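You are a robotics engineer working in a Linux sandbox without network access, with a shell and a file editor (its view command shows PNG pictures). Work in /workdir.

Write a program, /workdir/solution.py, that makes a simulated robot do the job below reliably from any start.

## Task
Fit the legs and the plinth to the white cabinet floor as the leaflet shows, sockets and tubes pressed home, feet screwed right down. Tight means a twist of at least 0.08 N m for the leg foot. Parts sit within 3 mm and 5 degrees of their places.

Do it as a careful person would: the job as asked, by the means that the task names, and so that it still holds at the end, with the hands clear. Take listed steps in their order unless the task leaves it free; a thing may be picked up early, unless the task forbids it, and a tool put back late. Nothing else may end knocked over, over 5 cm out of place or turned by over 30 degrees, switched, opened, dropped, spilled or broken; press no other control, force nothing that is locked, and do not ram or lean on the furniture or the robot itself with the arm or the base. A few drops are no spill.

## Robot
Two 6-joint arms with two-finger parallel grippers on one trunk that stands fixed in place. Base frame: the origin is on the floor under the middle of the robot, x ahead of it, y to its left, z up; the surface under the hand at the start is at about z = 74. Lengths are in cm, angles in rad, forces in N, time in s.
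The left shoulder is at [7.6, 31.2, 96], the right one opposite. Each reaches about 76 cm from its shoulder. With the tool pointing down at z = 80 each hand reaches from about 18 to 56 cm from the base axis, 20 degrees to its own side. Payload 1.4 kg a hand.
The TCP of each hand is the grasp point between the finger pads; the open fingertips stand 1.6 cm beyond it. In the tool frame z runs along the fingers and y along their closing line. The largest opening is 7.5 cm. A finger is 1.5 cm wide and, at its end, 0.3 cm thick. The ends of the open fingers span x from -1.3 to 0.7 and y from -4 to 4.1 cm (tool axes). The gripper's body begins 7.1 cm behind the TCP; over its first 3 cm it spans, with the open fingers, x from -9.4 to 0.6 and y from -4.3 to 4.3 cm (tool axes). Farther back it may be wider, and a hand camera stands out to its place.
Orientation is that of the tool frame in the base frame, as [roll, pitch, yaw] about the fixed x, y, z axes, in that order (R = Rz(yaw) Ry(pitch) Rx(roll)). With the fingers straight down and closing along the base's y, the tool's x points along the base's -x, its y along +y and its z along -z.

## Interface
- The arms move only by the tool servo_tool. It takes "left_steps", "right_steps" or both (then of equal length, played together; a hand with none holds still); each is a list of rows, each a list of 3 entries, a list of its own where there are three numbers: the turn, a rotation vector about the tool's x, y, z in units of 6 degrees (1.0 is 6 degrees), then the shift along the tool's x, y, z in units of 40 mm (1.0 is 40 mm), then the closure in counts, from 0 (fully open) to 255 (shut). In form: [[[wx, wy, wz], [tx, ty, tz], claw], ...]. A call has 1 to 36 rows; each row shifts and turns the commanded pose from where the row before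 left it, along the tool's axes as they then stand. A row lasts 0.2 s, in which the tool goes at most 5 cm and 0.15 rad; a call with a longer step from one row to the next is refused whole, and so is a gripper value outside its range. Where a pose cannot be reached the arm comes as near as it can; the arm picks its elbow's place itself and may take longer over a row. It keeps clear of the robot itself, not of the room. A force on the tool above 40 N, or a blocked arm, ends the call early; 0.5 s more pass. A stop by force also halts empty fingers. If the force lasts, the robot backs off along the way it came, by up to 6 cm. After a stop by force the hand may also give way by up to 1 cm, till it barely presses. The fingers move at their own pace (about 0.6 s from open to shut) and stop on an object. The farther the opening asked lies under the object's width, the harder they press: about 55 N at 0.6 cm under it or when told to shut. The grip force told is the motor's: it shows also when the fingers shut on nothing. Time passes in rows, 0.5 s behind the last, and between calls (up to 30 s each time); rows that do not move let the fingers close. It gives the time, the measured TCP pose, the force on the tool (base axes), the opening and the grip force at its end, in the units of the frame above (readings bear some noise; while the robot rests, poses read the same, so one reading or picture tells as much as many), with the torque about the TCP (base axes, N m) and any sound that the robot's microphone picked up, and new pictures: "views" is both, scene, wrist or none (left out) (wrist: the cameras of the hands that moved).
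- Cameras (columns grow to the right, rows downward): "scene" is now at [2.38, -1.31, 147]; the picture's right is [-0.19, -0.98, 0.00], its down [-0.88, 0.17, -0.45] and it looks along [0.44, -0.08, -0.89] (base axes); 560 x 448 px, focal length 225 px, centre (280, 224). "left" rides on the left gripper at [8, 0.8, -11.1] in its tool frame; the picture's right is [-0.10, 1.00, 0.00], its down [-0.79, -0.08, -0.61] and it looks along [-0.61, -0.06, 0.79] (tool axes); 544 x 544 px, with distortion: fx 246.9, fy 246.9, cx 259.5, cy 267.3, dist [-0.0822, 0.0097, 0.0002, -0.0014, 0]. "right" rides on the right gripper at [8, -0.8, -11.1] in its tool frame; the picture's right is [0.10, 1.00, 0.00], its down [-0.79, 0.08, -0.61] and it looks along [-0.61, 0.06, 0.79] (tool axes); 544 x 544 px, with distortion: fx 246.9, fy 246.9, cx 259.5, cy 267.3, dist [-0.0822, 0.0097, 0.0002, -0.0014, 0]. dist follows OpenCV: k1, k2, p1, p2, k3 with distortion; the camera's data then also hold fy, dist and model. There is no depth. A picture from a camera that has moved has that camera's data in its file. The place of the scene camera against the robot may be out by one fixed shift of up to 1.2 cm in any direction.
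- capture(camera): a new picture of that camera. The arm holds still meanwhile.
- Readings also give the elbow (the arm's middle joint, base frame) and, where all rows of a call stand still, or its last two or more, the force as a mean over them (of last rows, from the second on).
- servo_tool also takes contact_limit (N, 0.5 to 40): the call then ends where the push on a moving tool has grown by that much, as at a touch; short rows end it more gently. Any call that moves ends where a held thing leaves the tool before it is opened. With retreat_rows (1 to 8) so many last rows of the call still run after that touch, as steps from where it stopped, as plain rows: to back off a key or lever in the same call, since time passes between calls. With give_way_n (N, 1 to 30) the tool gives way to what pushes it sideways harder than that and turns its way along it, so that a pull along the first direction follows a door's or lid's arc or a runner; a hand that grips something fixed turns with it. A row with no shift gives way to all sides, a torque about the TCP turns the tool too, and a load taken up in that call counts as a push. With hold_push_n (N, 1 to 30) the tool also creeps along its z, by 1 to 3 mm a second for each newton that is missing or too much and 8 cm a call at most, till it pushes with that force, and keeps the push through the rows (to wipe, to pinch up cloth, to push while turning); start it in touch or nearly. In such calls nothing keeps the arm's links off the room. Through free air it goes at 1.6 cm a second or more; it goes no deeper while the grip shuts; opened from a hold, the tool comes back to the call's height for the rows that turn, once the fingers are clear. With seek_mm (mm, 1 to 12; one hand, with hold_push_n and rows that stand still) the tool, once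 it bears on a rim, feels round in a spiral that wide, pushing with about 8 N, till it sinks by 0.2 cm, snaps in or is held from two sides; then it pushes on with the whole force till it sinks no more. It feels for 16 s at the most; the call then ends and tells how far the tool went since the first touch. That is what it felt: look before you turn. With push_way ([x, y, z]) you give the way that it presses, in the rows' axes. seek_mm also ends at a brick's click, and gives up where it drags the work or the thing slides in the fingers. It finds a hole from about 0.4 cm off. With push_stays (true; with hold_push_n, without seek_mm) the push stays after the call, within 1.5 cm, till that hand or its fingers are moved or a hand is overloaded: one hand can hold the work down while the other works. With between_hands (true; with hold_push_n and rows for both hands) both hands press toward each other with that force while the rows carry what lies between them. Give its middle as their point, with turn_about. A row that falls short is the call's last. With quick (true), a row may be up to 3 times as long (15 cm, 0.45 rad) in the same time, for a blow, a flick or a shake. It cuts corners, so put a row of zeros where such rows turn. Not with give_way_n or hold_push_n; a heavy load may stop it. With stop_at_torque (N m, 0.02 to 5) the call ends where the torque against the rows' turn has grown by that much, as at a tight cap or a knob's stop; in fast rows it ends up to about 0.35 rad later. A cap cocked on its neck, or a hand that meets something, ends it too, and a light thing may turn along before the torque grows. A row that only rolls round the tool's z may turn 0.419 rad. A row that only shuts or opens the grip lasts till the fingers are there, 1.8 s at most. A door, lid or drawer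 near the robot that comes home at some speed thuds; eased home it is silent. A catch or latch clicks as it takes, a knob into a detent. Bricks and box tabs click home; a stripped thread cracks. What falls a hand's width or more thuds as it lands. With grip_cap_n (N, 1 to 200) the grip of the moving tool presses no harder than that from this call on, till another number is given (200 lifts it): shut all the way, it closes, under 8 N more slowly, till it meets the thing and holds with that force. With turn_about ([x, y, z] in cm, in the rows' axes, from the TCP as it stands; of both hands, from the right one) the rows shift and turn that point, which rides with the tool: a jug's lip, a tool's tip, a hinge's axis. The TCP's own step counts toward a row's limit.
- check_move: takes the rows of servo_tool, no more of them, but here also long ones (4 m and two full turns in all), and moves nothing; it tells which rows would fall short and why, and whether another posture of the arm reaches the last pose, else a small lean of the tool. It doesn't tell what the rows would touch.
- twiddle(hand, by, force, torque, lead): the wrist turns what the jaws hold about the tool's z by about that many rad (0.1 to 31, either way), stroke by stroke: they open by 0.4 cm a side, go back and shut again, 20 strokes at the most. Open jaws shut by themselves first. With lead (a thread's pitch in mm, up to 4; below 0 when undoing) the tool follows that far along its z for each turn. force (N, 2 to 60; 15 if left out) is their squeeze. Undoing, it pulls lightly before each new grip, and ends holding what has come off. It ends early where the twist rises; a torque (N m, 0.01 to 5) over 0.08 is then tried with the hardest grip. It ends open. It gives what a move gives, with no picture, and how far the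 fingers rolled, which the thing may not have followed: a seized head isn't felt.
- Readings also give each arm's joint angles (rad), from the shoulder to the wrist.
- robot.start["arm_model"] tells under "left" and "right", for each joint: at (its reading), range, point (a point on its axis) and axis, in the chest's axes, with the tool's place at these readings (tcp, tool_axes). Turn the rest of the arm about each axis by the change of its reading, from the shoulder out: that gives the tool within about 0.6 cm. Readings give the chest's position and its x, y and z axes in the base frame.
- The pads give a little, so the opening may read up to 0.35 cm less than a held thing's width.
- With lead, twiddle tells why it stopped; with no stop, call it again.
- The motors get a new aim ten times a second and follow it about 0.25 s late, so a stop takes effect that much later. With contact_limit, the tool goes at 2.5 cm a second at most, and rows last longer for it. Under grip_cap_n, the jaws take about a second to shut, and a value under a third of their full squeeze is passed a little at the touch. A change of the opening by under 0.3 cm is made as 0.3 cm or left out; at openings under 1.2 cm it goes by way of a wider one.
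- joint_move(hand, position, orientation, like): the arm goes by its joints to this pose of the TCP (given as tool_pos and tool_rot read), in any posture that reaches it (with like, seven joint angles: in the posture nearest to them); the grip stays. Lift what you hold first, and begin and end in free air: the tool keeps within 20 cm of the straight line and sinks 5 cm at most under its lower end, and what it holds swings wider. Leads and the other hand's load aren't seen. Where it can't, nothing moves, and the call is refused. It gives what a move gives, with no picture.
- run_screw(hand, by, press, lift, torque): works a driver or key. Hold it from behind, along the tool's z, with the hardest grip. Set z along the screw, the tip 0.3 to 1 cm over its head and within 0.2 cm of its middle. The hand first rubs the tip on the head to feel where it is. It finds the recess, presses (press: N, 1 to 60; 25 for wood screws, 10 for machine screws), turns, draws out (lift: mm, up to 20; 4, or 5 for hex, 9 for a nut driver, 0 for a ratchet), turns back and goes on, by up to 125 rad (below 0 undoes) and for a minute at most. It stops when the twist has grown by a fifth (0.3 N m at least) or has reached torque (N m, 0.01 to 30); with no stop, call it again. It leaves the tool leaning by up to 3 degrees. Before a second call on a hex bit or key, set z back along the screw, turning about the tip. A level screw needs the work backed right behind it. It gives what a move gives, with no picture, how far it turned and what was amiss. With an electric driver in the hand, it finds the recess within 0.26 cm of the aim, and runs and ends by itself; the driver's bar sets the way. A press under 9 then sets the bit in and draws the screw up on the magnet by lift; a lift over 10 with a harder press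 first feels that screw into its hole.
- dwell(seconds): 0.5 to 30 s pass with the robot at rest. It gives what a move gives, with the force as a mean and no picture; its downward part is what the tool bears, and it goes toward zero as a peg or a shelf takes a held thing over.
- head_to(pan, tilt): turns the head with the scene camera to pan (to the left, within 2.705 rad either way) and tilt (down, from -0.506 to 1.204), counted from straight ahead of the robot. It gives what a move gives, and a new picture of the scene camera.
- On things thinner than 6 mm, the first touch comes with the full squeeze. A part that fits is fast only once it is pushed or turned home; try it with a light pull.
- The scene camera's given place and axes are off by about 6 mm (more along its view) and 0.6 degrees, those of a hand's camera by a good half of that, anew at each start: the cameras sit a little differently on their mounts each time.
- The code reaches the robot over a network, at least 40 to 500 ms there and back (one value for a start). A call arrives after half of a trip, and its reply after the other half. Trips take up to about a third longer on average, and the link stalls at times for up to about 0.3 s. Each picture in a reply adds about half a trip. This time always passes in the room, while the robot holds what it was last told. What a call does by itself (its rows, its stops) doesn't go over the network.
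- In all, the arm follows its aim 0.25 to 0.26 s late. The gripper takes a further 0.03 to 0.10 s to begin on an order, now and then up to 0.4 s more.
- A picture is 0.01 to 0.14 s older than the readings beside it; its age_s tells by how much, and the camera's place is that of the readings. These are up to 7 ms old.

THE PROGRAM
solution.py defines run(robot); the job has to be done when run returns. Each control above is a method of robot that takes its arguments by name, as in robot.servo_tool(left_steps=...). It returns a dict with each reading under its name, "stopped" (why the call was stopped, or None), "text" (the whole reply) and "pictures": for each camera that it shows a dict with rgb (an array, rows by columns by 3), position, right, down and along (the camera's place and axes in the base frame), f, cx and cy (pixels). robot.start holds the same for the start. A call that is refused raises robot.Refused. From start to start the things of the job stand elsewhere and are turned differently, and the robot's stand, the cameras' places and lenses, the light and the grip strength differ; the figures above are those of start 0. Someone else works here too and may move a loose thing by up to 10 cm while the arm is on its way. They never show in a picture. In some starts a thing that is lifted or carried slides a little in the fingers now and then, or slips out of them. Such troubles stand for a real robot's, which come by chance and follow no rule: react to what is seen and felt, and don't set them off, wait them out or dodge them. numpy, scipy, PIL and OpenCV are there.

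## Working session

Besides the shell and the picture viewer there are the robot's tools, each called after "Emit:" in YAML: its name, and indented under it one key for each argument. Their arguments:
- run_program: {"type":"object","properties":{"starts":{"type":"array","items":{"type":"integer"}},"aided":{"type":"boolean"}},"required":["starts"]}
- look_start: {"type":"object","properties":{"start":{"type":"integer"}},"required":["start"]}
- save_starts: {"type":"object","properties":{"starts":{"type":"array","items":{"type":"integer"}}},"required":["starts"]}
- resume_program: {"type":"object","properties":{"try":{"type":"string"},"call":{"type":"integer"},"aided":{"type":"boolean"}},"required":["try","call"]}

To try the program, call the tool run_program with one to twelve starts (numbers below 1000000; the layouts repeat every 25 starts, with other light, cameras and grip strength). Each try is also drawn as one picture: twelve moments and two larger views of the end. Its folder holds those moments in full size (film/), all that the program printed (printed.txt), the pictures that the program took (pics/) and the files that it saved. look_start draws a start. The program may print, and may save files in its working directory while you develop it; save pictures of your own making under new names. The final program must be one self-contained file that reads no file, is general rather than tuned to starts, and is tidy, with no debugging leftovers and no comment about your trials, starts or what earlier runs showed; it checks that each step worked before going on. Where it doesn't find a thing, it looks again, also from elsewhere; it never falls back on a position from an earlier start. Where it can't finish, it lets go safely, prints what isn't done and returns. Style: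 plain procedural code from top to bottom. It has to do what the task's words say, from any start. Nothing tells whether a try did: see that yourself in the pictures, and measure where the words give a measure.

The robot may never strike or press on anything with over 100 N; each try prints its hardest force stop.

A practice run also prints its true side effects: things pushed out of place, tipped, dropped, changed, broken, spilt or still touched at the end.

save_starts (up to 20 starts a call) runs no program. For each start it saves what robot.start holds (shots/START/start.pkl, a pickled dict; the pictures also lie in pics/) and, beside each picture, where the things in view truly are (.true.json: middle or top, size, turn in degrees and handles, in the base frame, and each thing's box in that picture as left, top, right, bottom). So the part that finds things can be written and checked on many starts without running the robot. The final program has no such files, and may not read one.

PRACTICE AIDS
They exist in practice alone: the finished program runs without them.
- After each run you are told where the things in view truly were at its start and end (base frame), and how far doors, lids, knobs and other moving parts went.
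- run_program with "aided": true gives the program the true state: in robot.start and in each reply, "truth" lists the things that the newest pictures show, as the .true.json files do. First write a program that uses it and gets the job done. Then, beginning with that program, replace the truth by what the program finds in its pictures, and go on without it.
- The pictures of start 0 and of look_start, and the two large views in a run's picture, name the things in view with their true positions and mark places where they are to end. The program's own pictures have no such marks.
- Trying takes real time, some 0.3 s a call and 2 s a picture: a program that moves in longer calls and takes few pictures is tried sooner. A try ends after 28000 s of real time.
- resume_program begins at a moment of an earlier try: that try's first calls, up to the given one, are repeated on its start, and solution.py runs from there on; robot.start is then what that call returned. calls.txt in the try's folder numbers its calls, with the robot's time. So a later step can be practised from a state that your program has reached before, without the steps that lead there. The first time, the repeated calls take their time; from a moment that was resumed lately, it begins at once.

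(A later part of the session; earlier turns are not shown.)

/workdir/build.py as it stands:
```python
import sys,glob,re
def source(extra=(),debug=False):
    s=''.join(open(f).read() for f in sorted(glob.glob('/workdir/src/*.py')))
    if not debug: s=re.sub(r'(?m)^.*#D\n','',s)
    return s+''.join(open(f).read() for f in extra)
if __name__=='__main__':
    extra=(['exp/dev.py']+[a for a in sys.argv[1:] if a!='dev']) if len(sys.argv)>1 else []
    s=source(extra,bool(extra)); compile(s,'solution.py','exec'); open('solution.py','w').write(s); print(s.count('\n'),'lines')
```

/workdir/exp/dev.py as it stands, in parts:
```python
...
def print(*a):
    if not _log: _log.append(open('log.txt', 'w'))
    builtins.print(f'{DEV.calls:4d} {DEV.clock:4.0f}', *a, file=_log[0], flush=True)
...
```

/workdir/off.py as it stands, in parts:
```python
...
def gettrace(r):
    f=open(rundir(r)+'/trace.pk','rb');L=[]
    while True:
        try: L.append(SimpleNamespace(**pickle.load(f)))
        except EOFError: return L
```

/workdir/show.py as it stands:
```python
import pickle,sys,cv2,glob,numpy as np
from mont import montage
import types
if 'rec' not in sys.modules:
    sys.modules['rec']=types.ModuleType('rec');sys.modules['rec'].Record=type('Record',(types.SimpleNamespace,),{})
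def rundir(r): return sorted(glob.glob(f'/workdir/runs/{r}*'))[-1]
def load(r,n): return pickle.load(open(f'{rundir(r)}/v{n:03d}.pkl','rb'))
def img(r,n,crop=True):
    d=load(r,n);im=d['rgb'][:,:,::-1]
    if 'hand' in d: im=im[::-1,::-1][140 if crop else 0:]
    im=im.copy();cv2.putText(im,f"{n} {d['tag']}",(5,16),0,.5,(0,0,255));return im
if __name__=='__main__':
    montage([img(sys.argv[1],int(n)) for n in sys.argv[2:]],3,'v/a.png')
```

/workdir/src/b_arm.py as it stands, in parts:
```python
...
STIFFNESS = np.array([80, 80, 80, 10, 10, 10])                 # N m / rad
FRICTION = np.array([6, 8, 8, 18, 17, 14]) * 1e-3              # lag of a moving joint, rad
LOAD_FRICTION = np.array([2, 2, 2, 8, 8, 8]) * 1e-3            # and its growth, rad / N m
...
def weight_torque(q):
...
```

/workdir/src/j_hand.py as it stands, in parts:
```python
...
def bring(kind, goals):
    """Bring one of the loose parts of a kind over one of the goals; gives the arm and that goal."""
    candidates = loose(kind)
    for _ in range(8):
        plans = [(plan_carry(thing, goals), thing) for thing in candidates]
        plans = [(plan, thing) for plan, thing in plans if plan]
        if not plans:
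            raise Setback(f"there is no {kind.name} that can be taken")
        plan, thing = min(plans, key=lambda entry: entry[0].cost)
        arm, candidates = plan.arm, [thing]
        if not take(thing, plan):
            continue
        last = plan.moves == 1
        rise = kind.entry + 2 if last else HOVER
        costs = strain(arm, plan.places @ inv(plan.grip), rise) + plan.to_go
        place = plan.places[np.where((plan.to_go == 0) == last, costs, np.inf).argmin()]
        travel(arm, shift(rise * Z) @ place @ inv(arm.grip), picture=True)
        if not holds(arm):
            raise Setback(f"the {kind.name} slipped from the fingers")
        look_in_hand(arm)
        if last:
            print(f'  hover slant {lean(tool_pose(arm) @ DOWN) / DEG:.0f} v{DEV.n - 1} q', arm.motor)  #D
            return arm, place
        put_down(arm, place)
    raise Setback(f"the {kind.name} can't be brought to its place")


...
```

```bash
cd /workdir; cut -c1-230 runs/023_start3/log.txt
```

```text
 303  825   stroke right slant 5 span 190
 311  853     0 v56 shut [-0.0 0.1 0.4 | 4.67 16.1 end [0.2 1.0 0.9 | 0.1 0.3 -0.2] 4.65 0.11 z 9.49 0.76 <-0.6 -0.8 -0.1 y91 t0/1>
 315  872     1 v57 shut [-1.1 -1.4 -1.7  4.65 15.9 end [-0.4 1.7 -1.3 | 0.3 0.4 -0.0] 4.62 0.09 z 9.36 0.79 <-0.7 -0.9 -0.4 y-99 t0/1>
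 319  890     2 v58 shut [-0.8 -2.1 -0.2  4.71 16.1 end [-0.1 2.4 0.1 | 0.4 0.1 -0.2] 4.71 0.08 z 9.21 0.74 <-0.5 -1.0 0.1 y70 t0/1>
 323  908     3 v59 shut [-0.2 -1.9 1.1 |  4.65 15.8 end [-0.0 2.4 1.1 | 0.2 0.1 -0.2] 4.65 0.04 z 9.01 0.75 <-0.3 -0.9 0.1 y-120 t0/1>
 327  925     4 v60 shut [-0.3 -1.1 3.0 |  4.65 16.4 end [-0.3 1.3 2.9 | 0.0 -0.3 -0.4] 4.65 0.09 z 8.86 0.78 <-0.0 -0.2 -0.4 y50 t0/0>
 331  943     5 v61 shut [0.1 -0.5 0.9 |  4.71 16.2 end [0.0 1.6 1.3 | -0.3 0.1 -0.4] 4.71 0.16 z 8.71 0.73 <0.2 -1.1 0.1 y-141 t0/0>
 335  961     6 v62 shut [0.1 -0.2 2.2 |  4.65 16.9 end [0.1 1.4 2.1 | -0.4 -0.2 -0.9] 4.62 0.07 z 8.53 0.76 <0.1 -1.0 0.3 y28 t0/0>
 339  979     7 v63 shut [-0.4 0.7 0.1 | 4.67 16.4 end [-2.4 7.8 -0.6 | 0.3 0.2 3.6] 4.67 0.77 z 8.46 0.73 <0.2 -0.2 -0.4 y-79 t0/0>
 342  987 ure(arm, place @ helix, -0.05), rest=1, press=3)
    ~~~~~~^^^^^^^^^^^^^^^^^^^^^^^^^^^^^^^^^^^^^^^^^^^^^^^^^^^^^^^^^^
  File "solution.py", line 317, in follow
    send(arm, commands, picture)
    ~~~~^^^^^^^^^^^^^^^^^^^^^^^^
  File "solution.py", line 284, in send
    play({arm: commands}, picture)
    ~~~~^^^^^^^^^^^^^^^^^^^^^^^^^^
  File "solution.py", line 280, in play
    raise Setback(f"a move was stopped: {reply['stopped'] or 'out of reach'}")
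<run_path>.Setback: a move was stopped: stopped in row 20 (right hand): the held thing left the tool; the commanded pose is now the measured one

 344  991 take leg foot [-18. -21.   2.] right slant 20 moves 1 cost 5
 345  996   close v64 0.64 cover 0.96 cal 3 0.93 3 [0.5 0.5 0.0 | -0.3 0.1 -0.1] <0.6 -0.4 0.0 y170 t0/0>
 348 1002   shut 4.6 [0.4 -0.4 1.0 | -0.1 -0.2 0.1]
 350 1009   in hand v65 cal 0 0.82 2 still 0.75 [-0.3 -0.1 -0.4 | -0.0 0.0 -0.0] <-1.4 -0.3 -0.2 y-132 t1/0> slid 0.79 [-1.6 -0.1 0.2 | 0.0 1.3 -0.0] <-2.3 -0.2 0.4 y-132 t1/1>
 350 1009   hover slant 20 v65 q [ 0.58  0.88 -0.69  1.08 -0.18  0.56]
 354 1017     land [0. 0.] [0.7 0. ] [0.1 -0.9 -9.0 | -0.2 0.1 -0.0]  
 357 1022   SET leg foot 1 fast False v66 0.73 [-0.1 0.1 11.9 | -0.3 0.1 0.0] <-1.0 0.0 -13.0 y-133 t0/0>
 357 1022   stroke right slant 25 span 140
 365 1051     0 v67 shut [0.2 -1.1 1.0 |  4.67 16.7 end [-0.8 0.6 0.4 | 0.1 0.2 0.0] 4.67 0.07 z 9.51 0.73 <-0.8 -0.4 0.1 y88 t0/0>
 369 1066     1 v68 shut [-0.6 0.1 -0.5  4.6 16.8 end [0.2 -0.5 -0.2 | 0.1 -0.1 -0.2] 4.6 0.08 z 9.40 0.76 <0.1 -0.3 -0.0 y-53 t0/0>
 373 1082     2 v69 shut [-0.2 -0.1 0.6  4.69 16.8 end [0.2 -0.7 1.3 | 0.2 -0.1 -0.3] 4.69 0.06 z 9.27 0.76 <0.1 -0.2 -0.3 y167 t0/0>
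 377 1097     3 v70 shut [0.2 0.1 3.5  4.67 16.8 end [0.4 -1.4 3.7 | -0.2 -0.5 -0.0] 4.67 0.09 z 9.15 0.76 <0.1 -0.3 -0.5 y27 t0/0>
 381 1112     4 v71 shut [-0.4 -0.2 2.0 4.6 16.3 end [0.5 -1.1 2.5 | 0.2 -0.3 -0.2] 4.6 0.07 z 9.03 0.79 <0.1 -0.4 -0.7 y-113 t0/0>
 385 1128     5 v72 shut [-0.1 -1.2 1.6 | 4.69 16.8 end [-0.7 -0.1 1.8 | 0.3 -0.3 -0.1] 4.69 0.05 z 8.92 0.78 <0.0 -0.2 -0.8 y107 t0/0>
 389 1143     6 v73 shut [0.4 -1.8 0.6 | 4.67 16.0 end [-0.9 0.0 1.0 | 0.5 0.0 -0.1] 4.67 0.09 z 8.81 0.75 <-0.0 -0.3 0.1 y-33 t0/0>
 393 1158     7 v74 shut [0.1 0.2 1.9 | 4.62 16.6 end [0.6 -1.4 2.1 | 0.1 -0.3 -0.1] 4.62 0.06 z 8.68 0.79 <-0.1 -0.3 -0.2 y-173 t0/0>
 397 1174     8 v75 shut [0.0 -1.1 1.5  4.69 16.4 end [-0.4 -0.3 2.2 | 0.5 0.0 -0.1] 4.69 0.07 z 8.57 0.77 <-0.0 -0.2 -0.3 y48 t0/0>
 401 1189     9 v76 shut [-0.1 -1.5 -0.6  4.65 16.0 end [-1.0 -0.1 -0.0 | 0.9 0.2 -0.2] 4.65 0.12 z 8.47 0.75 <-0.0 -0.3 -0.3 y-91 t0/0>
 405 1205     10 v77 shut [-0.4 -2.0 0.1 | 4.62 16.5 end [-2.3 -0.2 -1.3 | -0.1 1.1 3.0] 4.67 0.7 z 8.43 0.80 <0.7 -0.2 -0.7 y-133 t1/0>
 409 1219     11 v78 shut [-0.0 -2.4 -0.8 | 4.67 27.9 end [-4.3 1.8 -0.6 | -0.3 1.8 5.7] 4.65 1.21 z 8.49 0.79 <0.5 -1.0 -0.1 y-133 t1/1>
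 413 1234     12 v79 shut [-0.4 -1.2 -1.1 | 4.67 35.6 end [-5.2 2.2 -0.4 | -0.5 2.0 6.5] 4.62 1.41 z 8.56 0.81 <1.1 -1.8 -0.4 y-133 t2/2>
 416 1243 ure(arm, place @ helix, -0.05), rest=1, press=3)
    ~~~~~~^^^^^^^^^^^^^^^^^^^^^^^^^^^^^^^^^^^^^^^^^^^^^^^^^^^^^^^^^^
  File "solution.py", line 317, in follow
    send(arm, commands, picture)
    ~~~~^^^^^^^^^^^^^^^^^^^^^^^^
  File "solution.py", line 284, in send
    play({arm: commands}, picture)
    ~~~~^^^^^^^^^^^^^^^^^^^^^^^^^^
  File "solution.py", line 280, in play
    raise Setback(f"a move was stopped: {reply['stopped'] or 'out of reach'}")
<run_path>.Setback: a move was stopped: stopped in row 24 (right hand): the held thing left the tool; the commanded pose is now the measured one

 418 1247 take plinth board [  0. -43.   5.] right slant 0 moves 1 cost 4
 419 1252   close v80 0.40 cover 0.58 cal 0 0.75 1 [-0.3 8.9 0.1 | 0.0 0.0 1.0] <6.9 -2.1 0.1 y-180 t0/0>
 419 1252 take plinth board [  0. -42.   5.] right slant 0 moves 1 cost 4
 420 1255   close v81 0.58 cover 0.71 cal 0 0.75 2 [-4.8 1.2 -0.1 | 0.0 0.0 -0.2] <2.1 -0.9 0.0 y-180 t0/0>
 424 1266   shut 1.47 [0.6 0.8 -0.5 | -0.0 0.1 0.3]
 426 1274   in hand v82 cal 4 0.89 4 still 0.78 [-0.3 -0.8 -5.0 | -0.0 -0.0 -0.2] <0.5 -0.9 -4.1 y-90 t0/0> slid 0.93 [-0.0 1.7 -2.9 | 1.8 -0.1 -0.3] <0.7 0.1 -2.0 y-90 t0/2>
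 426 1274   hover slant 0 v82 q [ 0.39  0.51  0.01  1.05 -0.   -1.16]
 430 1284   fork right 30 45 cost 3.4
 431 1289   close v83 0.76 cover 0.13 cal 5 0.76 5 [0.1 1.2 -0.1 | 0.0 0.0 0.2] <1.6 1.2 -0.1 y-90 t0/0>
 431 1289   fork left 30 45 cost 3.4
 432 1296   close v84 0.78 cover 0.03 cal 6 0.78 1 [-0.3 -3.6 -0.0 | 0.0 0.0 0.2] <1.4 -2.4 -0.1 y-90 t0/0>
 439 1311     bear [-3.01 -0.24  1.79] [[-2.1, -4.1, 0.9], [0.9, 2.8, 1.4]] [2.46, 2.44] [[1.9, 1.6, -0.4], [2.3, -5.5, -0.5]] <3.4 -0.4 -0.1 y-89 t0/0> v86
 441 1316     bear [-3.01 -0.24 13.29] [[-8.6, -3.5, -5.9], [4.9, 1.4, 5.5]] [2.48, 2.51] [[1.2, 6.4, -6.9], [2.3, -6.7, -5.5]] <4.4 -0.4 2.9 y-87 t3/0> v88
 443 1321     bear [ 9.3  0.  13.3] [[-3.2, -1.2, 3.6], [2.0, 5.4, 0.3]] [2.55, 2.46] [[-13.7, 9.2, -4.4], [-13.6, -2.9, -4.8]] <2.5 -5.0 1.0 y-89 t0/0> v90
 445 1325     bear [9.2  0.   5.65] [[-4.5, -14.2, 2.5], [0.7, -7.1, -3.8]] [2.58, 2.51] [[-1.0, 6.6, 2.5], [-0.2, -3.7, 2.4]] <3.5 8.0 3.5 y-89 t2/0> v92
 447 1327     bear [8.9  0.   5.35] [[3.4, 2.9, 0.8], [2.1, 8.2, 5.0]] [2.62, 2.44] [[12.1, -2.8, -2.0], [12.2, -9.0, -4.0]] <-0.5 -7.0 0.5 y-90 t2/0> v94
 449 1330     bear [8.35 0.   5.05] [[-3.6, -9.6, 1.0], [-1.8, -3.8, 0.6]] [2.62, 2.51] [[13.0, -1.7, -2.6], [12.2, -7.1, -3.2]] <4.0 5.0 3.5 y-90 t4/0> v96
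 451 1333     bear [8.35 0.   3.45] [[-0.7, -2.8, 3.5], [-0.5, 3.0, 1.4]] [2.65, 2.46] [[-0.8, 2.2, 2.8], [2.1, -5.1, 2.8]] <2.0 -3.0 1.5 y-90 t2/0> v98
 453 1336     bear [8.6 0.  1.5] [[-0.6, -5.2, 6.4], [0.2, 0.5, 5.9]] [2.65, 2.46] [[-1.3, 2.7, 5.2], [1.4, -3.4, 4.9]] <2.5 0.0 -3.0 y-90 t0/0> v100
 457 1344   SET plinth True v101 0.74 [-0.7 3.4 -1.9 | 0.1 0.1 0.3] <2.5 1.0 -0.0 y-90 t0/0>
```

```bash
cd /workdir && sed 's/ S[lr][0-9/>]*//g; s/SETBACK there is no/NO/; s/that can be taken//; s/\.0//g' v/mock.txt | cut -c1-260
```

```text
0 [ 49.5 -14. ]  Tl30/13 Tr0/4>0 Tl40/12>50 Tl0/13 
   HIT leg tube -0.2 ['bring', 'take', 'land', 'follow', 'send'] Tr40/8>50 Tl40/20 Tr50/8>40 Cr30/7>30 Cr50/12>50 Fr10/4>10 (rig 10 170) Fr30/5>30 (rig 35 120) Fr0/4>0 (rig 0 190) Fr50/8>50 (rig 5 190) Br0/4>0 (rig 30 45 3.4) (lef 30 45 3.4) 18s/1533
1 [44.5  1. ]  Tl40/10>50 Tl30/9>60 Tl50/8>40 Tl50/8>40 Cr30/13 
   HIT leg tube -1.1 ['bring', 'put_down', 'land', 'follow', 'send'] 
   HIT leg tube -0.4 ['set_part', 'bring', 'put_down', 'land', 'send'] 
   HIT leg tube -0.4 ['bring', 'put_down', 'let_go', 'set_fingers', 'send'] 
   HIT leg tube -0.4 ['bring', 'put_down', 'let_go', 'follow', 'send'] Cr10/5>10 
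   NO plinth clip  [[26, -24, 76, 0]] Fr0/4>0 (rig 10 190) Fl10/5 
   HIT robot's trunk -1.5 ['bring', 'take', 'travel', 'follow', 'send'] 
   HIT robot's trunk -1.5 ['bring', 'take', 'land', 'follow', 'send'] 
   HIT robot's trunk -1.5 ['set_part', 'bring', 'take', 'follow', 'send'] 
   HIT robot's trunk -1.7 ['set_part', 'bring', 'travel', 'follow', 'send']>10 (lef 10 180) Fr0/4>0 (rig 0 190) Fr18/9>40 (lef 0 190) Br0/4>0 (rig 30 45 3.4) (lef 30 45 3.4) 13s/1498
2 [49.5 -4. ]  Tl0/13 Tr60/8>30 Tl50/8>40 Tl40/9>50 Tl20/14 Tr50/8>40 Cr30/7>30 
   NO plinth clip  [[69, -12, 76, 0]] Fr10/4>10 (rig 25 140) Fr40/6>40 (lef 40 130) Fr0/4>0 (rig 0 190) Fr10/4>10 (lef 5 190) Br0/4>0 (rig 30 45 3.4) (lef 30 45 3.4) 16s/1451
3 [ 44.5 -14. ]  Tl30/9>60 Tl50/8>40 Tl10/14 Tr50/8>40 Tl40/10>50 Cr0/5>0 Cr30/7>30 Fr0/4>0 (rig 5 190) Fr30/5>30 (rig 25 140) Fr0/4>0 (rig 0 190) 
   NO leg foot  [[27, -42, 76, 56]] Br0/4>0 (rig 30 45 3.4) (lef 30 45 3.4) 15s/1230
4 [44.5 -9. ] [4, 4, 2, 3] Tl50/8>50 Tl10/4>10 Tl30/5>30 Tl50/8>40 Cr0/5>0 Cr20/6>20 Fr0/4>0 (rig 5 190) Fr30/5>30 (lef 30 130) 
   NO leg foot  [[46, -36, 76, 58]] 
   NO leg foot  [[46, -36, 76, 58]] Br0/4>0 (rig 30 45 3.4) (lef 30 45 3.4) 11s/916
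5 [44.5 -9. ]  Tl50/8>50 Tl40/8>50 Tl10/14 Tr50/8>40 Tl20/14 Tr50/8>40 Cr10/10>10 Cr10/13 Cl20/6>20 Fr0/4>0 (rig 5 190) Fr20/5>20 (lef 25 130) Fr30/6>30 (rig 0 190) 
   NO leg foot  [[27, -41, 76, 58]] Br0/4>0 (rig 30 45 3.4) (lef 30 45 3.4) 19s/1305
6 [ 44.5 -14. ]  Tr50/8>40 Tl50/8>40 Tl0/13 
   HIT leg tube -0.2 ['bring', 'take', 'land', 'follow', 'send'] Tr50/8>40 Tl50/18 
   HIT leg tube -0.3 ['bring', 'put_down', 'land', 'follow', 'send'] Tr50/8>40 Cr0/5 
   HIT robot's trunk -0.3 ['bring', 'take', 'travel', 'follow', 'send'] 
   HIT robot's trunk -0.3 ['bring', 'take', 'land', 'follow', 'send']>0 Cr0/7>0 Fr0/4>0 (rig 0 190) Fr10/4>10 (rig 20 140) Fr10/4>10 (rig 0 190) 
   NO leg foot  [[38, -51, 76, 18]] Br0/4>0 (rig 30 45 3.4) (lef 30 45 3.4) 15s/1268
7 [ 54.5 -14. ]  Tl0/14 
   HIT leg tube -0.2 ['bring', 'take', 'land', 'follow', 'send'] Tr50/8>40 Tl30/16 Tl30/9>60 
   NO leg tube  [[74, 10, 76, 90], [81, 20, 76, 90]] 
   NO leg tube  [[74, 10, 76, 90], [81, 20, 76, 90]] 
   NO plinth clip  [[55, -69, 76, 0], [74, -50, 76, 0]] 
   NO plinth clip  [[55, -69, 76, 0], [74, -50, 76, 0]] Fr30/5>30 (rig 35 110) Fr40/6>40 (rig 45 80) Fr0/4>0 (rig 0 190) Fr10/4>10 (rig 15 150) Br10/4>10 (rig 30 60 4.1) (lef 30 55 3.9) 12s/1216
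8 [44.5 -4. ]  Tr50/8>40 Tl30/11>60 Tl40/11>50 
   HIT robot's trunk -0.3 ['set_part', 'set_tube', 'feel_in', 'land', 'send'] 
   HIT robot's trunk -0.3 ['set_part', 'set_tube', 'feel_in', 'push', 'send'] 
   HIT robot's trunk -0.3 ['fit_part', 'set_part', 'let_go', 'set_fingers', 'send'] 
   HIT robot's trunk -0.3 ['fit_part', 'set_part', 'let_go', 'follow', 'send'] Tl0/13 
   HIT leg tube -0.2 ['bring', 'take', 'land', 'follow', 'send'] Tl50/8>40 Cr30/13 
   HIT leg tube -0.9 ['set_part', 'bring', 'travel', 'follow', 'send'] 
   HIT leg tube -1.4 ['bring', 'put_down', 'land', 'follow', 'send'] 
   HIT leg tube -1.6 ['set_part', 'bring', 'put_down', 'land', 'send'] 
   HIT leg tube -1.6 ['bring', 'put_down', 'let_go', 'set_fingers', 'send'] 
   HIT leg tube -1.6 ['bring', 'put_down', 'let_go', 'follow', 'send'] Cr10/5 
   HIT leg tube -0.4 ['bring', 'take', 'travel', 'follow', 'send']>10 Cr30/14 
   HIT leg tube -2.6 ['bring', 'put_down', 'land', 'follow', 'send'] 
   HIT leg tube -2.7 ['set_part', 'bring', 'put_down', 'land', 'send'] 
   HIT leg tube -2.7 ['bring', 'put_down', 'let_go', 'set_fingers', 'send'] 
   HIT leg tube -2.7 ['bring', 'put_down', 'let_go', 'follow', 'send'] Cl10/6>10 Fr20/6>20 (rig 5 190) Fr30/6>30 (lef 20 140) Fr24/14 Fr38/5>20 (rig 0 190) 
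   NO leg foot  [[33, -42, 76, 58]] Br0/4>0 (rig 30 45 3.4) (lef 30 45 3.4) 19s/1354
9 [ 39.5 -14. ]  Tr30/6>30 Tl10/4>10 Tl30/9>60 Tl50/8>40 
   HIT robot's trunk -0.4 ['set_part', 'set_tube', 'feel_in', 'land', 'send'] 
   HIT robot's trunk -0.8 ['set_part', 'set_tube', 'feel_in', 'push', 'send'] 
   HIT robot's trunk -1.5 ['fit_part', 'set_part', 'let_go', 'set_fingers', 'send'] 
   HIT robot's trunk -1.5 ['fit_part', 'set_part', 'let_go', 'follow', 'send'] Cr10/7>10 Cr30/14 
   HIT leg tube -1.2 ['bring', 'put_down', 'land', 'follow', 'send'] 
   HIT leg tube -1.1 ['set_part', 'bring', 'put_down', 'land', 'send'] 
   HIT leg tube -1.1 ['bring', 'put_down', 'let_go', 'set_fingers', 'send'] 
   HIT leg tube -1.1 ['bring', 'put_down', 'let_go', 'follow', 'send'] Cr10/5>10 Fr20/7 
   HIT robot's trunk -0.5 ['bring', 'take', 'travel', 'follow', 'send'] 
   HIT robot's trunk -0.5 ['bring', 'take', 'land', 'follow', 'send']>20 (rig 0 190) Fr2/13>60 (rig 5 190) 
   NO leg foot  [[35, -46, 76, 0], [28, -46, 76, 0]] 
   NO leg foot  [[35, -46, 76, 0], [28, -46, 76, 0]] Br0/4>0 (rig 30 45 3.4) (lef 30 45 3.4) 12s/995
10 [39.5  1. ]  Tl20/5>20 Tl40/10>50 Tl10/14 Tr50/8>40 Tl20/14 Tr50/8>40 Cr0/5>0 Cr0/10 Cl0/5>0 Fr0/4>0 (rig 5 190) Fr30/5>30 (lef 0 190) Fr30/5>30 (rig 0 190) Fr30/7>30 (lef 0 190) Br0/4>0 (rig 30 45 3.4) (lef 30 45 3.4) 19s/1611
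11 [49.5 -4. ]  Tl20/15 Tr50/8>40 Tl50/9>40 Tl50/14>40 Tl40/16 Tr50/8>40 Cr10/12 Cr20/6>20 
   NO plinth clip  [[32, -29, 76, 0]] Fr10/4>10 (rig 25 140) Fl30/5>30 (lef 35 130) Fr2/11>60 (rig 0 190) 
   NO leg foot  [[45, -29, 76, 0]] Br0/4>0 (rig 30 45 3.4) (lef 30 45 3.4) 14s/1221
12 [ 39.5 -19. ] [4, 4, 2, 3] Tr50/8>40 Tl50/9>40 Tl0/13 Tl40/8>50 Tl10/14 Tl60/8>30 
   HIT robot's trunk -0.2 ['fit_part', 'set_part', 'let_go', 'set_fingers', 'send'] 
   HIT robot's trunk -0.2 ['fit_part', 'set_part', 'let_go', 'follow', 'send'] Cr0/5>0 Cr0/5>0 Fr0/4>0 (rig 0 190) Fr10/6 
   HIT robot's trunk -0.4 ['bring', 'take', 'travel', 'follow', 'send'] 
   HIT robot's trunk -0.4 ['bring', 'take', 'land', 'follow', 'send']>10 (rig 0 190) 
   NO leg foot  [[33, -38, 76, 58]] 
   NO leg foot  [[33, -38, 76, 58]] Br0/4>0 (rig 30 45 3.4) (lef 30 45 3.4) 17s/1030
13 [ 39.5 -14. ]  Tr40/6>40 Tl50/8>40 Tl30/9>60 Tl0/13 
   HIT leg tube -0.2 ['bring', 'take', 'land', 'follow', 'send'] Tl40/8 
   HIT robot's trunk -3.1 ['set_part', 'bring', 'travel', 'follow', 'send']>50 
   HIT robot's trunk -3.7 ['set_tube', 'feel_in', 'land', 'follow', 'send'] 
   HIT robot's trunk -4.2 ['set_part', 'set_tube', 'feel_in', 'land', 'send'] 
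   HIT robot's trunk -4.7 ['set_part', 'set_tube', 'feel_in', 'push', 'send'] 
   HIT robot's trunk -5.3 ['fit_part', 'set_part', 'let_go', 'set_fingers', 'send'] 
   HIT robot's trunk -5.3 ['fit_part', 'set_part', 'let_go', 'follow', 'send'] Cr10/5 
   HIT robot's trunk -2.6 ['take', 'travel', 'park', 'follow', 'send']>10 Cr0/5>0 Fr0/4>0 (rig 0 190) Fr18/6>40 (rig 5 190) Fr20/7 
   HIT robot's trunk -0.8 ['bring', 'take', 'travel', 'follow', 'send'] 
   HIT robot's trunk -0.8 ['bring', 'take', 'land', 'follow', 'send']>20 (rig 0 190) 
   NO leg foot  [[21, -35, 76, 58]] Br0/4>0 (rig 30 45 3.4) (lef 30 45 3.4) 19s/1285
14 [ 49.5 -14. ] [4, 4, 2, 3] 
   HIT cabinet floor -0.4 ['set_part', 'set_socket', 'feel_in', 'land', 'send'] 
   HIT cabinet floor -0.4 ['set_part', 'set_socket', 'feel_in', 'push', 'send'] 
   HIT block -0.8 ['fit_part', 'set_part', 'let_go', 'set_fingers', 'send'] 
   HIT block -0.8 ['fit_part', 'set_part', 'let_go', 'follow', 'send'] Tr60/9>60 Tl30/9>60 Tl20/14 Tr50/8>40 Tl30/16 Tl40/8>50 Cr20/13 Cr10/6>10 
   NO plinth clip  [[68, -16, 76, 0]] Fr10/4>10 (rig 20 150) Fr30/5>30 (rig 45 120) Fr40/6>40 (rig 0 190) 
   NO leg foot  [] Br0/4>0 (rig 30 45 3.4) (lef 30 45 3.4) 14s/1229
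15 [44.5 -4. ]  Tl40/6>40 Tl30/11>60 
   HIT cabinet floor -0.4 ['fit_part', 'set_part', 'let_go', 'set_fingers', 'send'] 
   HIT cabinet floor -0.4 ['fit_part', 'set_part', 'let_go', 'follow', 'send'] Tl0/13 Tr50/8>40 Tl20/14 Tr50/8>40 Cr30/7>30 Cl50/11>50 Fr0/4>0 (rig 5 190) Fr30/5>30 (lef 25 140) Fr32/15 
   HIT plinth board -0.2 ['bring', 'take', 'land', 'follow', 'send'] Fr28/5>30 (rig 0 190) 
   NO leg foot  [[27, -30, 76, 58]] Br0/4>0 (rig 30 45 3.4) (lef 30 45 3.4) 19s/1303
16 [ 54.5 -14. ]  Tl0/13 Tr60/8>30 Tl0/14 Tl30/9>60 Tl40/15 Tr60/8>30 
   NO leg tube  [[72, 21, 76, 90]] Cr40/14>40 
   NO plinth clip  [[77, -39, 76, 0]] Fr30/5>30 (rig 40 130) Fr40/7>40 (rig 45 90) Fr38/5>20 (rig 0 190) 
   NO leg foot  [[50, -39, 76, 0]] Br10/4>10 (rig 30 60 4.2) (lef 30 55 3.8) 13s/1118
17 [ 49.5 -14. ]  Tl60/12 Tr0/4>0 Tl40/9>50 Tl30/11>60 Tl20/15 Tl40/8>50 Cr10/6>10 
   NO plinth clip  [[69, -44, 76, 0]] Fr10/4>10 (rig 10 190) Fr30/5>30 (rig 35 120) Fr0/4>0 (rig 0 190) Fr18/9>40 (rig 5 190) Br0/4>0 (rig 30 45 3.4) (lef 30 45 3.4) 14s/1465
18 [49.5  1. ]  Tl0/13 Tr50/8>40 Tl50/8>40 Tl10/14 Tr50/8>40 Tl20/14 Tr50/8>40 Cr20/8>20 Cr40/13>40 Fr20/5>20 (rig 30 130) Fl20/5>20 (lef 30 140) Fr0/4>0 (rig 0 190) Fr40/7>40 (lef 0 190) Br5/4>5 (rig 30 45 3.4) (lef 30 45 3.4) 18s/1510
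19 [ 54.5 -14. ]  Tl30/11 Tr40/7>40 Tl30/11>60 Tl50/17 Tr50/8>40 
   NO leg tube  [[80, 28, 76, 90]] Cr40/15>40 
   NO plinth clip  [[80, -38, 76, 0]] Fr20/5>20 (rig 35 130) Fr40/6>40 (rig 45 90) Fr0/4>0 (rig 0 190) 
   NO leg foot  [[51, -33, 76, 58]] Br10/4 
   NO clear way for the arm [] 11s/1028
20 [49.5 -9. ]  Tl20/14 Tr60/8>30 Tl20/15 Tr50/9>40 Tl50/17 
   HIT leg tube -0.3 ['bring', 'put_down', 'land', 'follow', 'send'] Tr50/8>40 
   NO leg tube  [[68, 13, 76, 90]] Cr20/6>20 
   NO plinth clip  [[68, -26, 76, 0]] Fr10/4>10 (rig 20 140) Fr30/6>30 (lef 45 120) Fr40/6>40 (rig 0 190) Fr41/6>10 (rig 10 190) Br0/4>0 (rig 30 45 3.4) (lef 30 45 3.4) 15s/1445
21 [ 44.5 -14. ]  Tl0/13 
   HIT leg tube -0.2 ['bring', 'take', 'land', 'follow', 'send'] Tr50/8>40 Tl0/13 
   HIT leg tube -0.2 ['bring', 'take', 'land', 'follow', 'send'] Tr50/8>40 Tl10/14 Tr50/8>40 Tl40/16 Tr40/8>50 Cr0/5>0 Cr10/7>10 Fr0/4>0 (rig 5 190) Fr40/6>40 (rig 25 140) Fr30/9>30 (rig 0 190) 
   NO leg foot  [[41, -33, 76, 58]] Br0/4>0 (rig 30 45 3.4) (lef 30 45 3.4) 18s/1343
22 [ 39.5 -14. ] [4, 4, 2, 3] Tr40/8>50 Tl50/8>40 Tl30/11>60 Tl30/15 Tr50/8>40 Cr0/5>0 Cr30/8>30 Fr20/5 
   HIT robot's trunk -0.9 ['bring', 'take', 'travel', 'follow', 'send'] 
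   HIT robot's trunk -0.9 ['bring', 'take', 'land', 'follow', 'send'] 
   HIT robot's trunk -0.2 ['set_part', 'bring', 'take', 'follow', 'send']>20 (rig 0 190) 
   NO leg foot  [[40, -39, 76, 56], [28, -46, 76, 0]] 
   NO leg foot  [[40, -39, 76, 56], [28, -46, 76, 0]] 
   NO leg foot  [[40, -39, 76, 56], [28, -46, 76, 0]] Br0/4>0 (rig 30 45 3.4) (lef 30 45 3.4) 15s/760
23 [ 44.5 -14. ]  Tl30/10>60 Tl40/13>50 Tl20/14 Tr50/8>40 Tl40/16 Tr50/8>40 Cr0/5>0 Cr30/14 
   HIT plinth board -0.5 ['set_part', 'bring', 'travel', 'follow', 'send'] 
   HIT plinth board -3.4 ['bring', 'put_down', 'land', 'follow', 'send'] 
   HIT plinth board -2.9 ['set_part', 'bring', 'put_down', 'land', 'send'] 
   HIT plinth board -2.9 ['bring', 'put_down', 'let_go', 'set_fingers', 'send'] 
   HIT plinth board -2.9 ['bring', 'put_down', 'let_go', 'follow', 'send'] Cr20/6>20 Fr0/4>0 (rig 5 190) Fr20/5>20 (rig 25 140) Fr10/4>10 (rig 0 190) Fr20/5>20 (rig 0 190) Br0/4>0 (rig 30 45 3.4) (lef 30 45 3.4) 19s/1555
24 [49.5 -9. ]  Tl30/9>60 Tl50/9>40 Tl30/12>60 Tl20/15 Tr40/8>50 Cr30/7>30 
   NO plinth clip  [[64, -57, 76, 0]] Fr10/4>10 (rig 20 140) Fl30/5>30 (lef 40 120) Fr10/4>10 (rig 0 190) Fr38/9>20 (rig 10 190) Br0/4>0 (rig 30 45 3.4) (lef 30 45 3.4) 15s/1422
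```

```bash
cd /workdir
python3 - <<'E'
from off import *
F=np.array([44.5,-14,74]);last=''
for e in gettrace('023_start3'):
    if e.truth and (335<=e.call<=346 or e.call>=401):
        s=' '.join('%s%s%s'%(t['name'].split()[1][:2],'01'[t['centre'][1]>-14],(round(t['centre'][0]-49.7,1),round(t['centre'][2]-74,1),t['tilt'])) for t in sorted(e.truth,key=lambda t:(t['centre'][1]>-14,t['name'])) if abs(t['centre'][0]-49.7)<1.5 and abs(abs(t['centre'][1]+14)-10.5)<1.5 and t['name'] in('leg foot','leg socket','plinth clip'))
        if s!=last: print(e.call,e.by[-3:-1],s)
        last=s
E
```

```text
335 ['screw_down', 'follow'] fo0(0.0, 10.2, 0) so0(0.0, 2.5, 0) cl0(0.7, 5.7, 0) so1(0.0, 2.4, 0) cl1(0.6, 5.7, 0)
337 ['screw_down', 'follow'] fo0(0.0, 10.2, 0) so0(0.0, 2.5, 0) cl0(0.6, 5.7, 0) so1(0.0, 2.4, 0) cl1(0.6, 5.7, 0)
341 ['screw_down', 'follow'] fo0(-0.3, 10.2, 2) so0(0.0, 2.5, 2) cl0(0.4, 5.8, 2) so1(0.0, 2.4, 0) cl1(0.6, 5.7, 0)
343 ['run', 'set_fingers'] fo0(-0.4, 10.3, 2) so0(-0.1, 2.6, 2) cl0(0.4, 5.8, 2) so1(0.0, 2.4, 0) cl1(0.6, 5.7, 0)
401 ['screw_down', 'follow'] fo0(-0.3, 10.3, 2) so0(-0.1, 2.6, 2) cl0(0.4, 5.8, 2) fo1(0.0, 10.2, 0) so1(0.0, 2.5, 0) cl1(0.6, 5.7, 0)
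402 ['screw_down', 'set_fingers'] fo0(-0.4, 10.3, 2) so0(-0.1, 2.6, 2) cl0(0.4, 5.8, 2) fo1(-0.1, 10.2, 1) so1(0.0, 2.5, 1) cl1(0.6, 5.7, 1)
407 ['screw_down', 'follow'] fo0(-0.4, 10.3, 2) so0(-0.1, 2.6, 2) cl0(0.4, 5.8, 2) fo1(-0.1, 10.2, 1) so1(0.0, 2.5, 1) cl1(0.5, 5.8, 1)
411 ['screw_down', 'follow'] fo0(-0.4, 10.3, 2) so0(-0.1, 2.6, 2) cl0(0.4, 5.8, 2) fo1(-0.2, 10.3, 2) so1(0.0, 2.6, 2) cl1(0.5, 5.8, 2)
415 ['screw_down', 'follow'] fo0(-0.4, 10.3, 2) so0(-0.1, 2.6, 2) cl0(0.4, 5.8, 2) fo1(-0.6, 10.3, 4) so1(-0.1, 2.7, 4) cl1(0.3, 5.9, 4)
450 ['hang_plinth', 'hook_on'] fo0(-0.4, 10.3, 2) so0(-0.1, 2.6, 2) cl0(0.4, 5.8, 2) fo1(-0.6, 10.3, 4) so1(-0.1, 2.7, 4) cl1(0.3, 5.9, 3)
452 ['hang_plinth', 'hook_on'] fo0(-0.4, 10.3, 2) so0(-0.1, 2.6, 2) cl0(0.4, 5.8, 2) fo1(-0.5, 10.3, 4) so1(-0.1, 2.7, 4) cl1(0.4, 6.0, 0)
454 ['fit_plinth', 'hang_plinth'] fo0(-0.4, 10.3, 2) so0(-0.1, 2.6, 2) cl0(0.4, 5.8, 2) fo1(-0.5, 10.3, 4) so1(-0.1, 2.7, 4) cl1(0.5, 6.1, 2)
455 ['fit_plinth', 'hang_plinth'] fo0(-0.4, 10.3, 2) so0(-0.1, 2.6, 2) cl0(0.4, 5.8, 2) fo1(-0.6, 10.3, 4) so1(-0.1, 2.7, 4) cl1(0.4, 6.1, 1)
```

View /workdir/runs/023_start3/film.png

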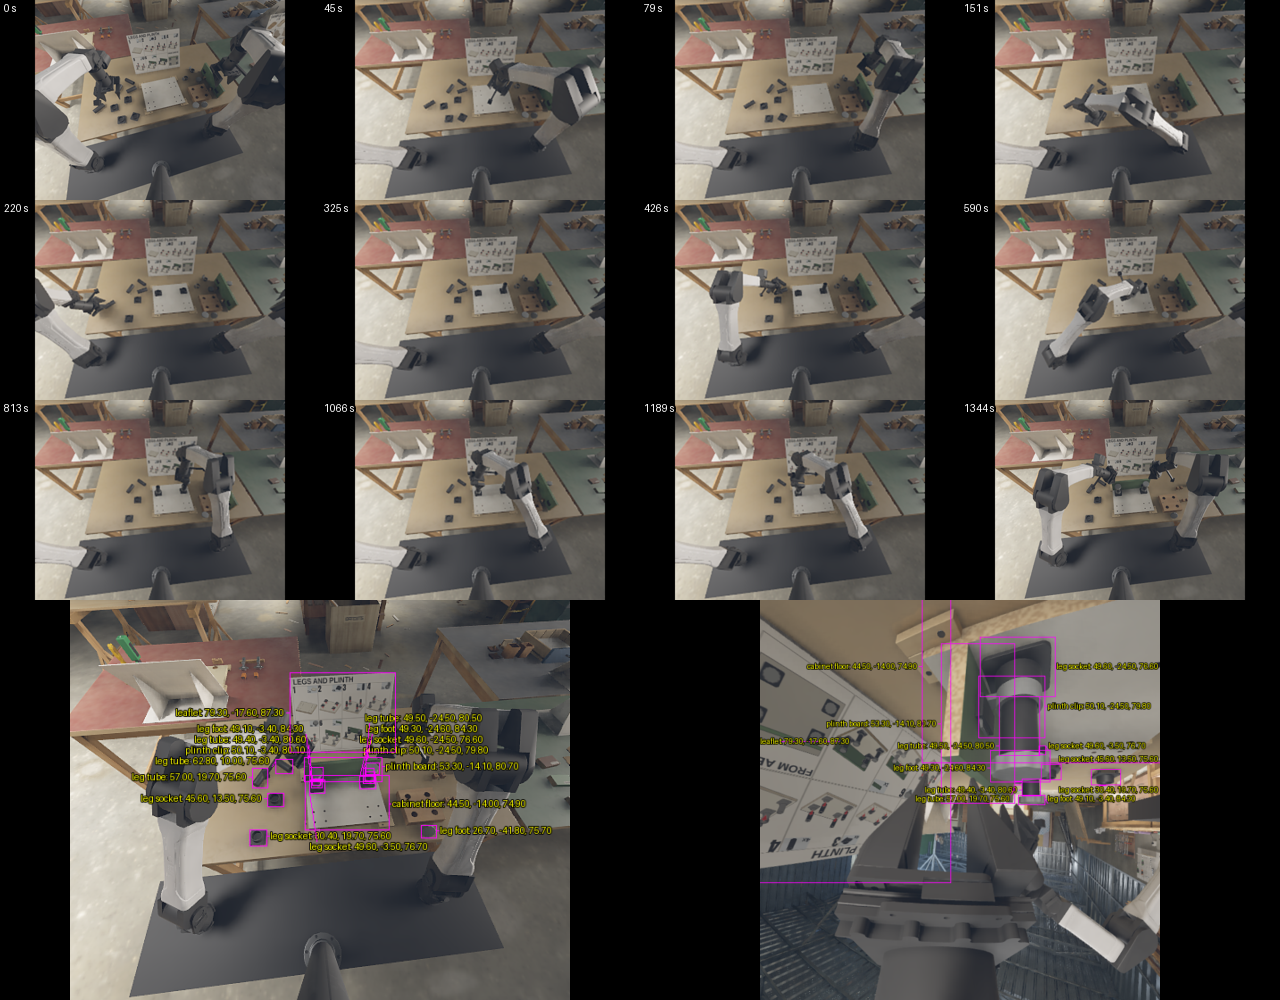

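```bash
cd /workdir && python3 - <<'E'
from off import *
T=[e for e in gettrace('023_start3') if 435<=e.call<=453]
f=lambda v:' '.join('%4.0f'%x for x in v*1000)
for h in ('left','right'):
    last=None
    for e in T:
        if e.hand!=h: continue
        if last is not None and 'plinth_note' not in e.by:
            print(e.call,h[0],'dcmd',f(e.commands[-1]-last.commands[-1]),'| dq',f(e.motor-last.motor),'| lead',f(e.commands[-1]-e.motor-e.effort/STIFFNESS))
        last=e
    print('effort',f(e.effort/STIFFNESS),'model',f(FRICTION+LOAD_FRICTION*abs(weight_torque(e.q)-e.effort)),'lag',f(e.lag[0]),f(e.lag[1]), e.q)
E
```

```text
438 l dcmd  -10  -41  -21 -123 -137   20 | dq    0   -1    1  -19  -36    9 | lead    4   -1   -2   13   28   -7
440 l dcmd  -28 -211 -273  479   47  -34 | dq  -12 -198 -225  438   11   -8 | lead  -12  -21  -53   55   66  -33
442 l dcmd  193  488 -654  287 -161  178 | dq  173  427 -655  273 -128  157 | lead   20   41  -57   48   43  -12
444 l dcmd  -52   61  240 -329  117  -78 | dq  -39   68  196 -278   52  -38 | lead    6   37  -11   -2  107  -52
446 l dcmd   66  -78   39  -19  -70   54 | dq   46   -7   30  -18  -49   19 | lead   26  -34   -1   -3   86  -17
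448 l dcmd  -67  -23   48  -27  120  -67 | dq  -54  -24   46  -32   81  -34 | lead   12  -33    2    2  126  -51
450 l dcmd   42   89   27  -51  -70   48 | dq   21   23   24  -38  -23   19 | lead   33   34    5  -11   79  -22
452 l dcmd    2   40   12  -53   -1  -47 | dq    3   37   12  -58  -13  -19 | lead   32   37    5   -4   91  -50
effort   42   -7   -1   13  125   15 model   13   30   18   21   30   15 lag   -3    2   -6  -13   -7   -4   -0   10   10   -4   -5   -6 [-0.14  0.67  0.04  0.52  0.72 -1.06]
437 r dcmd   -8   18    8  -25    6   -3 | dq   -6   20    1  -18    3   -2 | lead   -9   24   17  -26   17   -9
438 r dcmd   45  -29  -16   54  112   24 | dq    9   -2    1   -0   22    5 | lead   -5    0   -1    3  -18   -4
440 r dcmd   23 -228 -294  445  -28   26 | dq   13 -195 -278  441  -11    2 | lead    4  -31  -13    9  -35   21
442 r dcmd   68  511 -590   88  -28   95 | dq   62  456 -591   90  -12  103 | lead   -1   27  -10   18  -51   13
444 r dcmd  -38   49  273 -296  -17  -30 | dq  -20   45  248 -295  -30  -19 | lead  -18   30   15   17  -38    2
446 r dcmd   39  -79    5   36   67   31 | dq   24  -12    1    3   32   18 | lead   -3  -37   19   49   -3   15
448 r dcmd  -45  -10   43  -44  -69  -32 | dq  -25  -15   45   -8  -20  -22 | lead  -23  -33   17   11  -53    5
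450 r dcmd   30   97   30  -53   53   22 | dq   13   31   26  -59   17   12 | lead   -5   34   20   16  -17   16
452 r dcmd  -29   41   16  -58  -53  -11 | dq   -7   32   10  -45   -3   -2 | lead  -28   42   27    5  -67    5
effort   42   -7   -1   13  125   15 model   13   30   18   21   30   15 lag   -3    2   -6  -13   -7   -4   -0   10   10   -4   -5   -6 [-0.14  0.67  0.04  0.52  0.72 -1.06]
```

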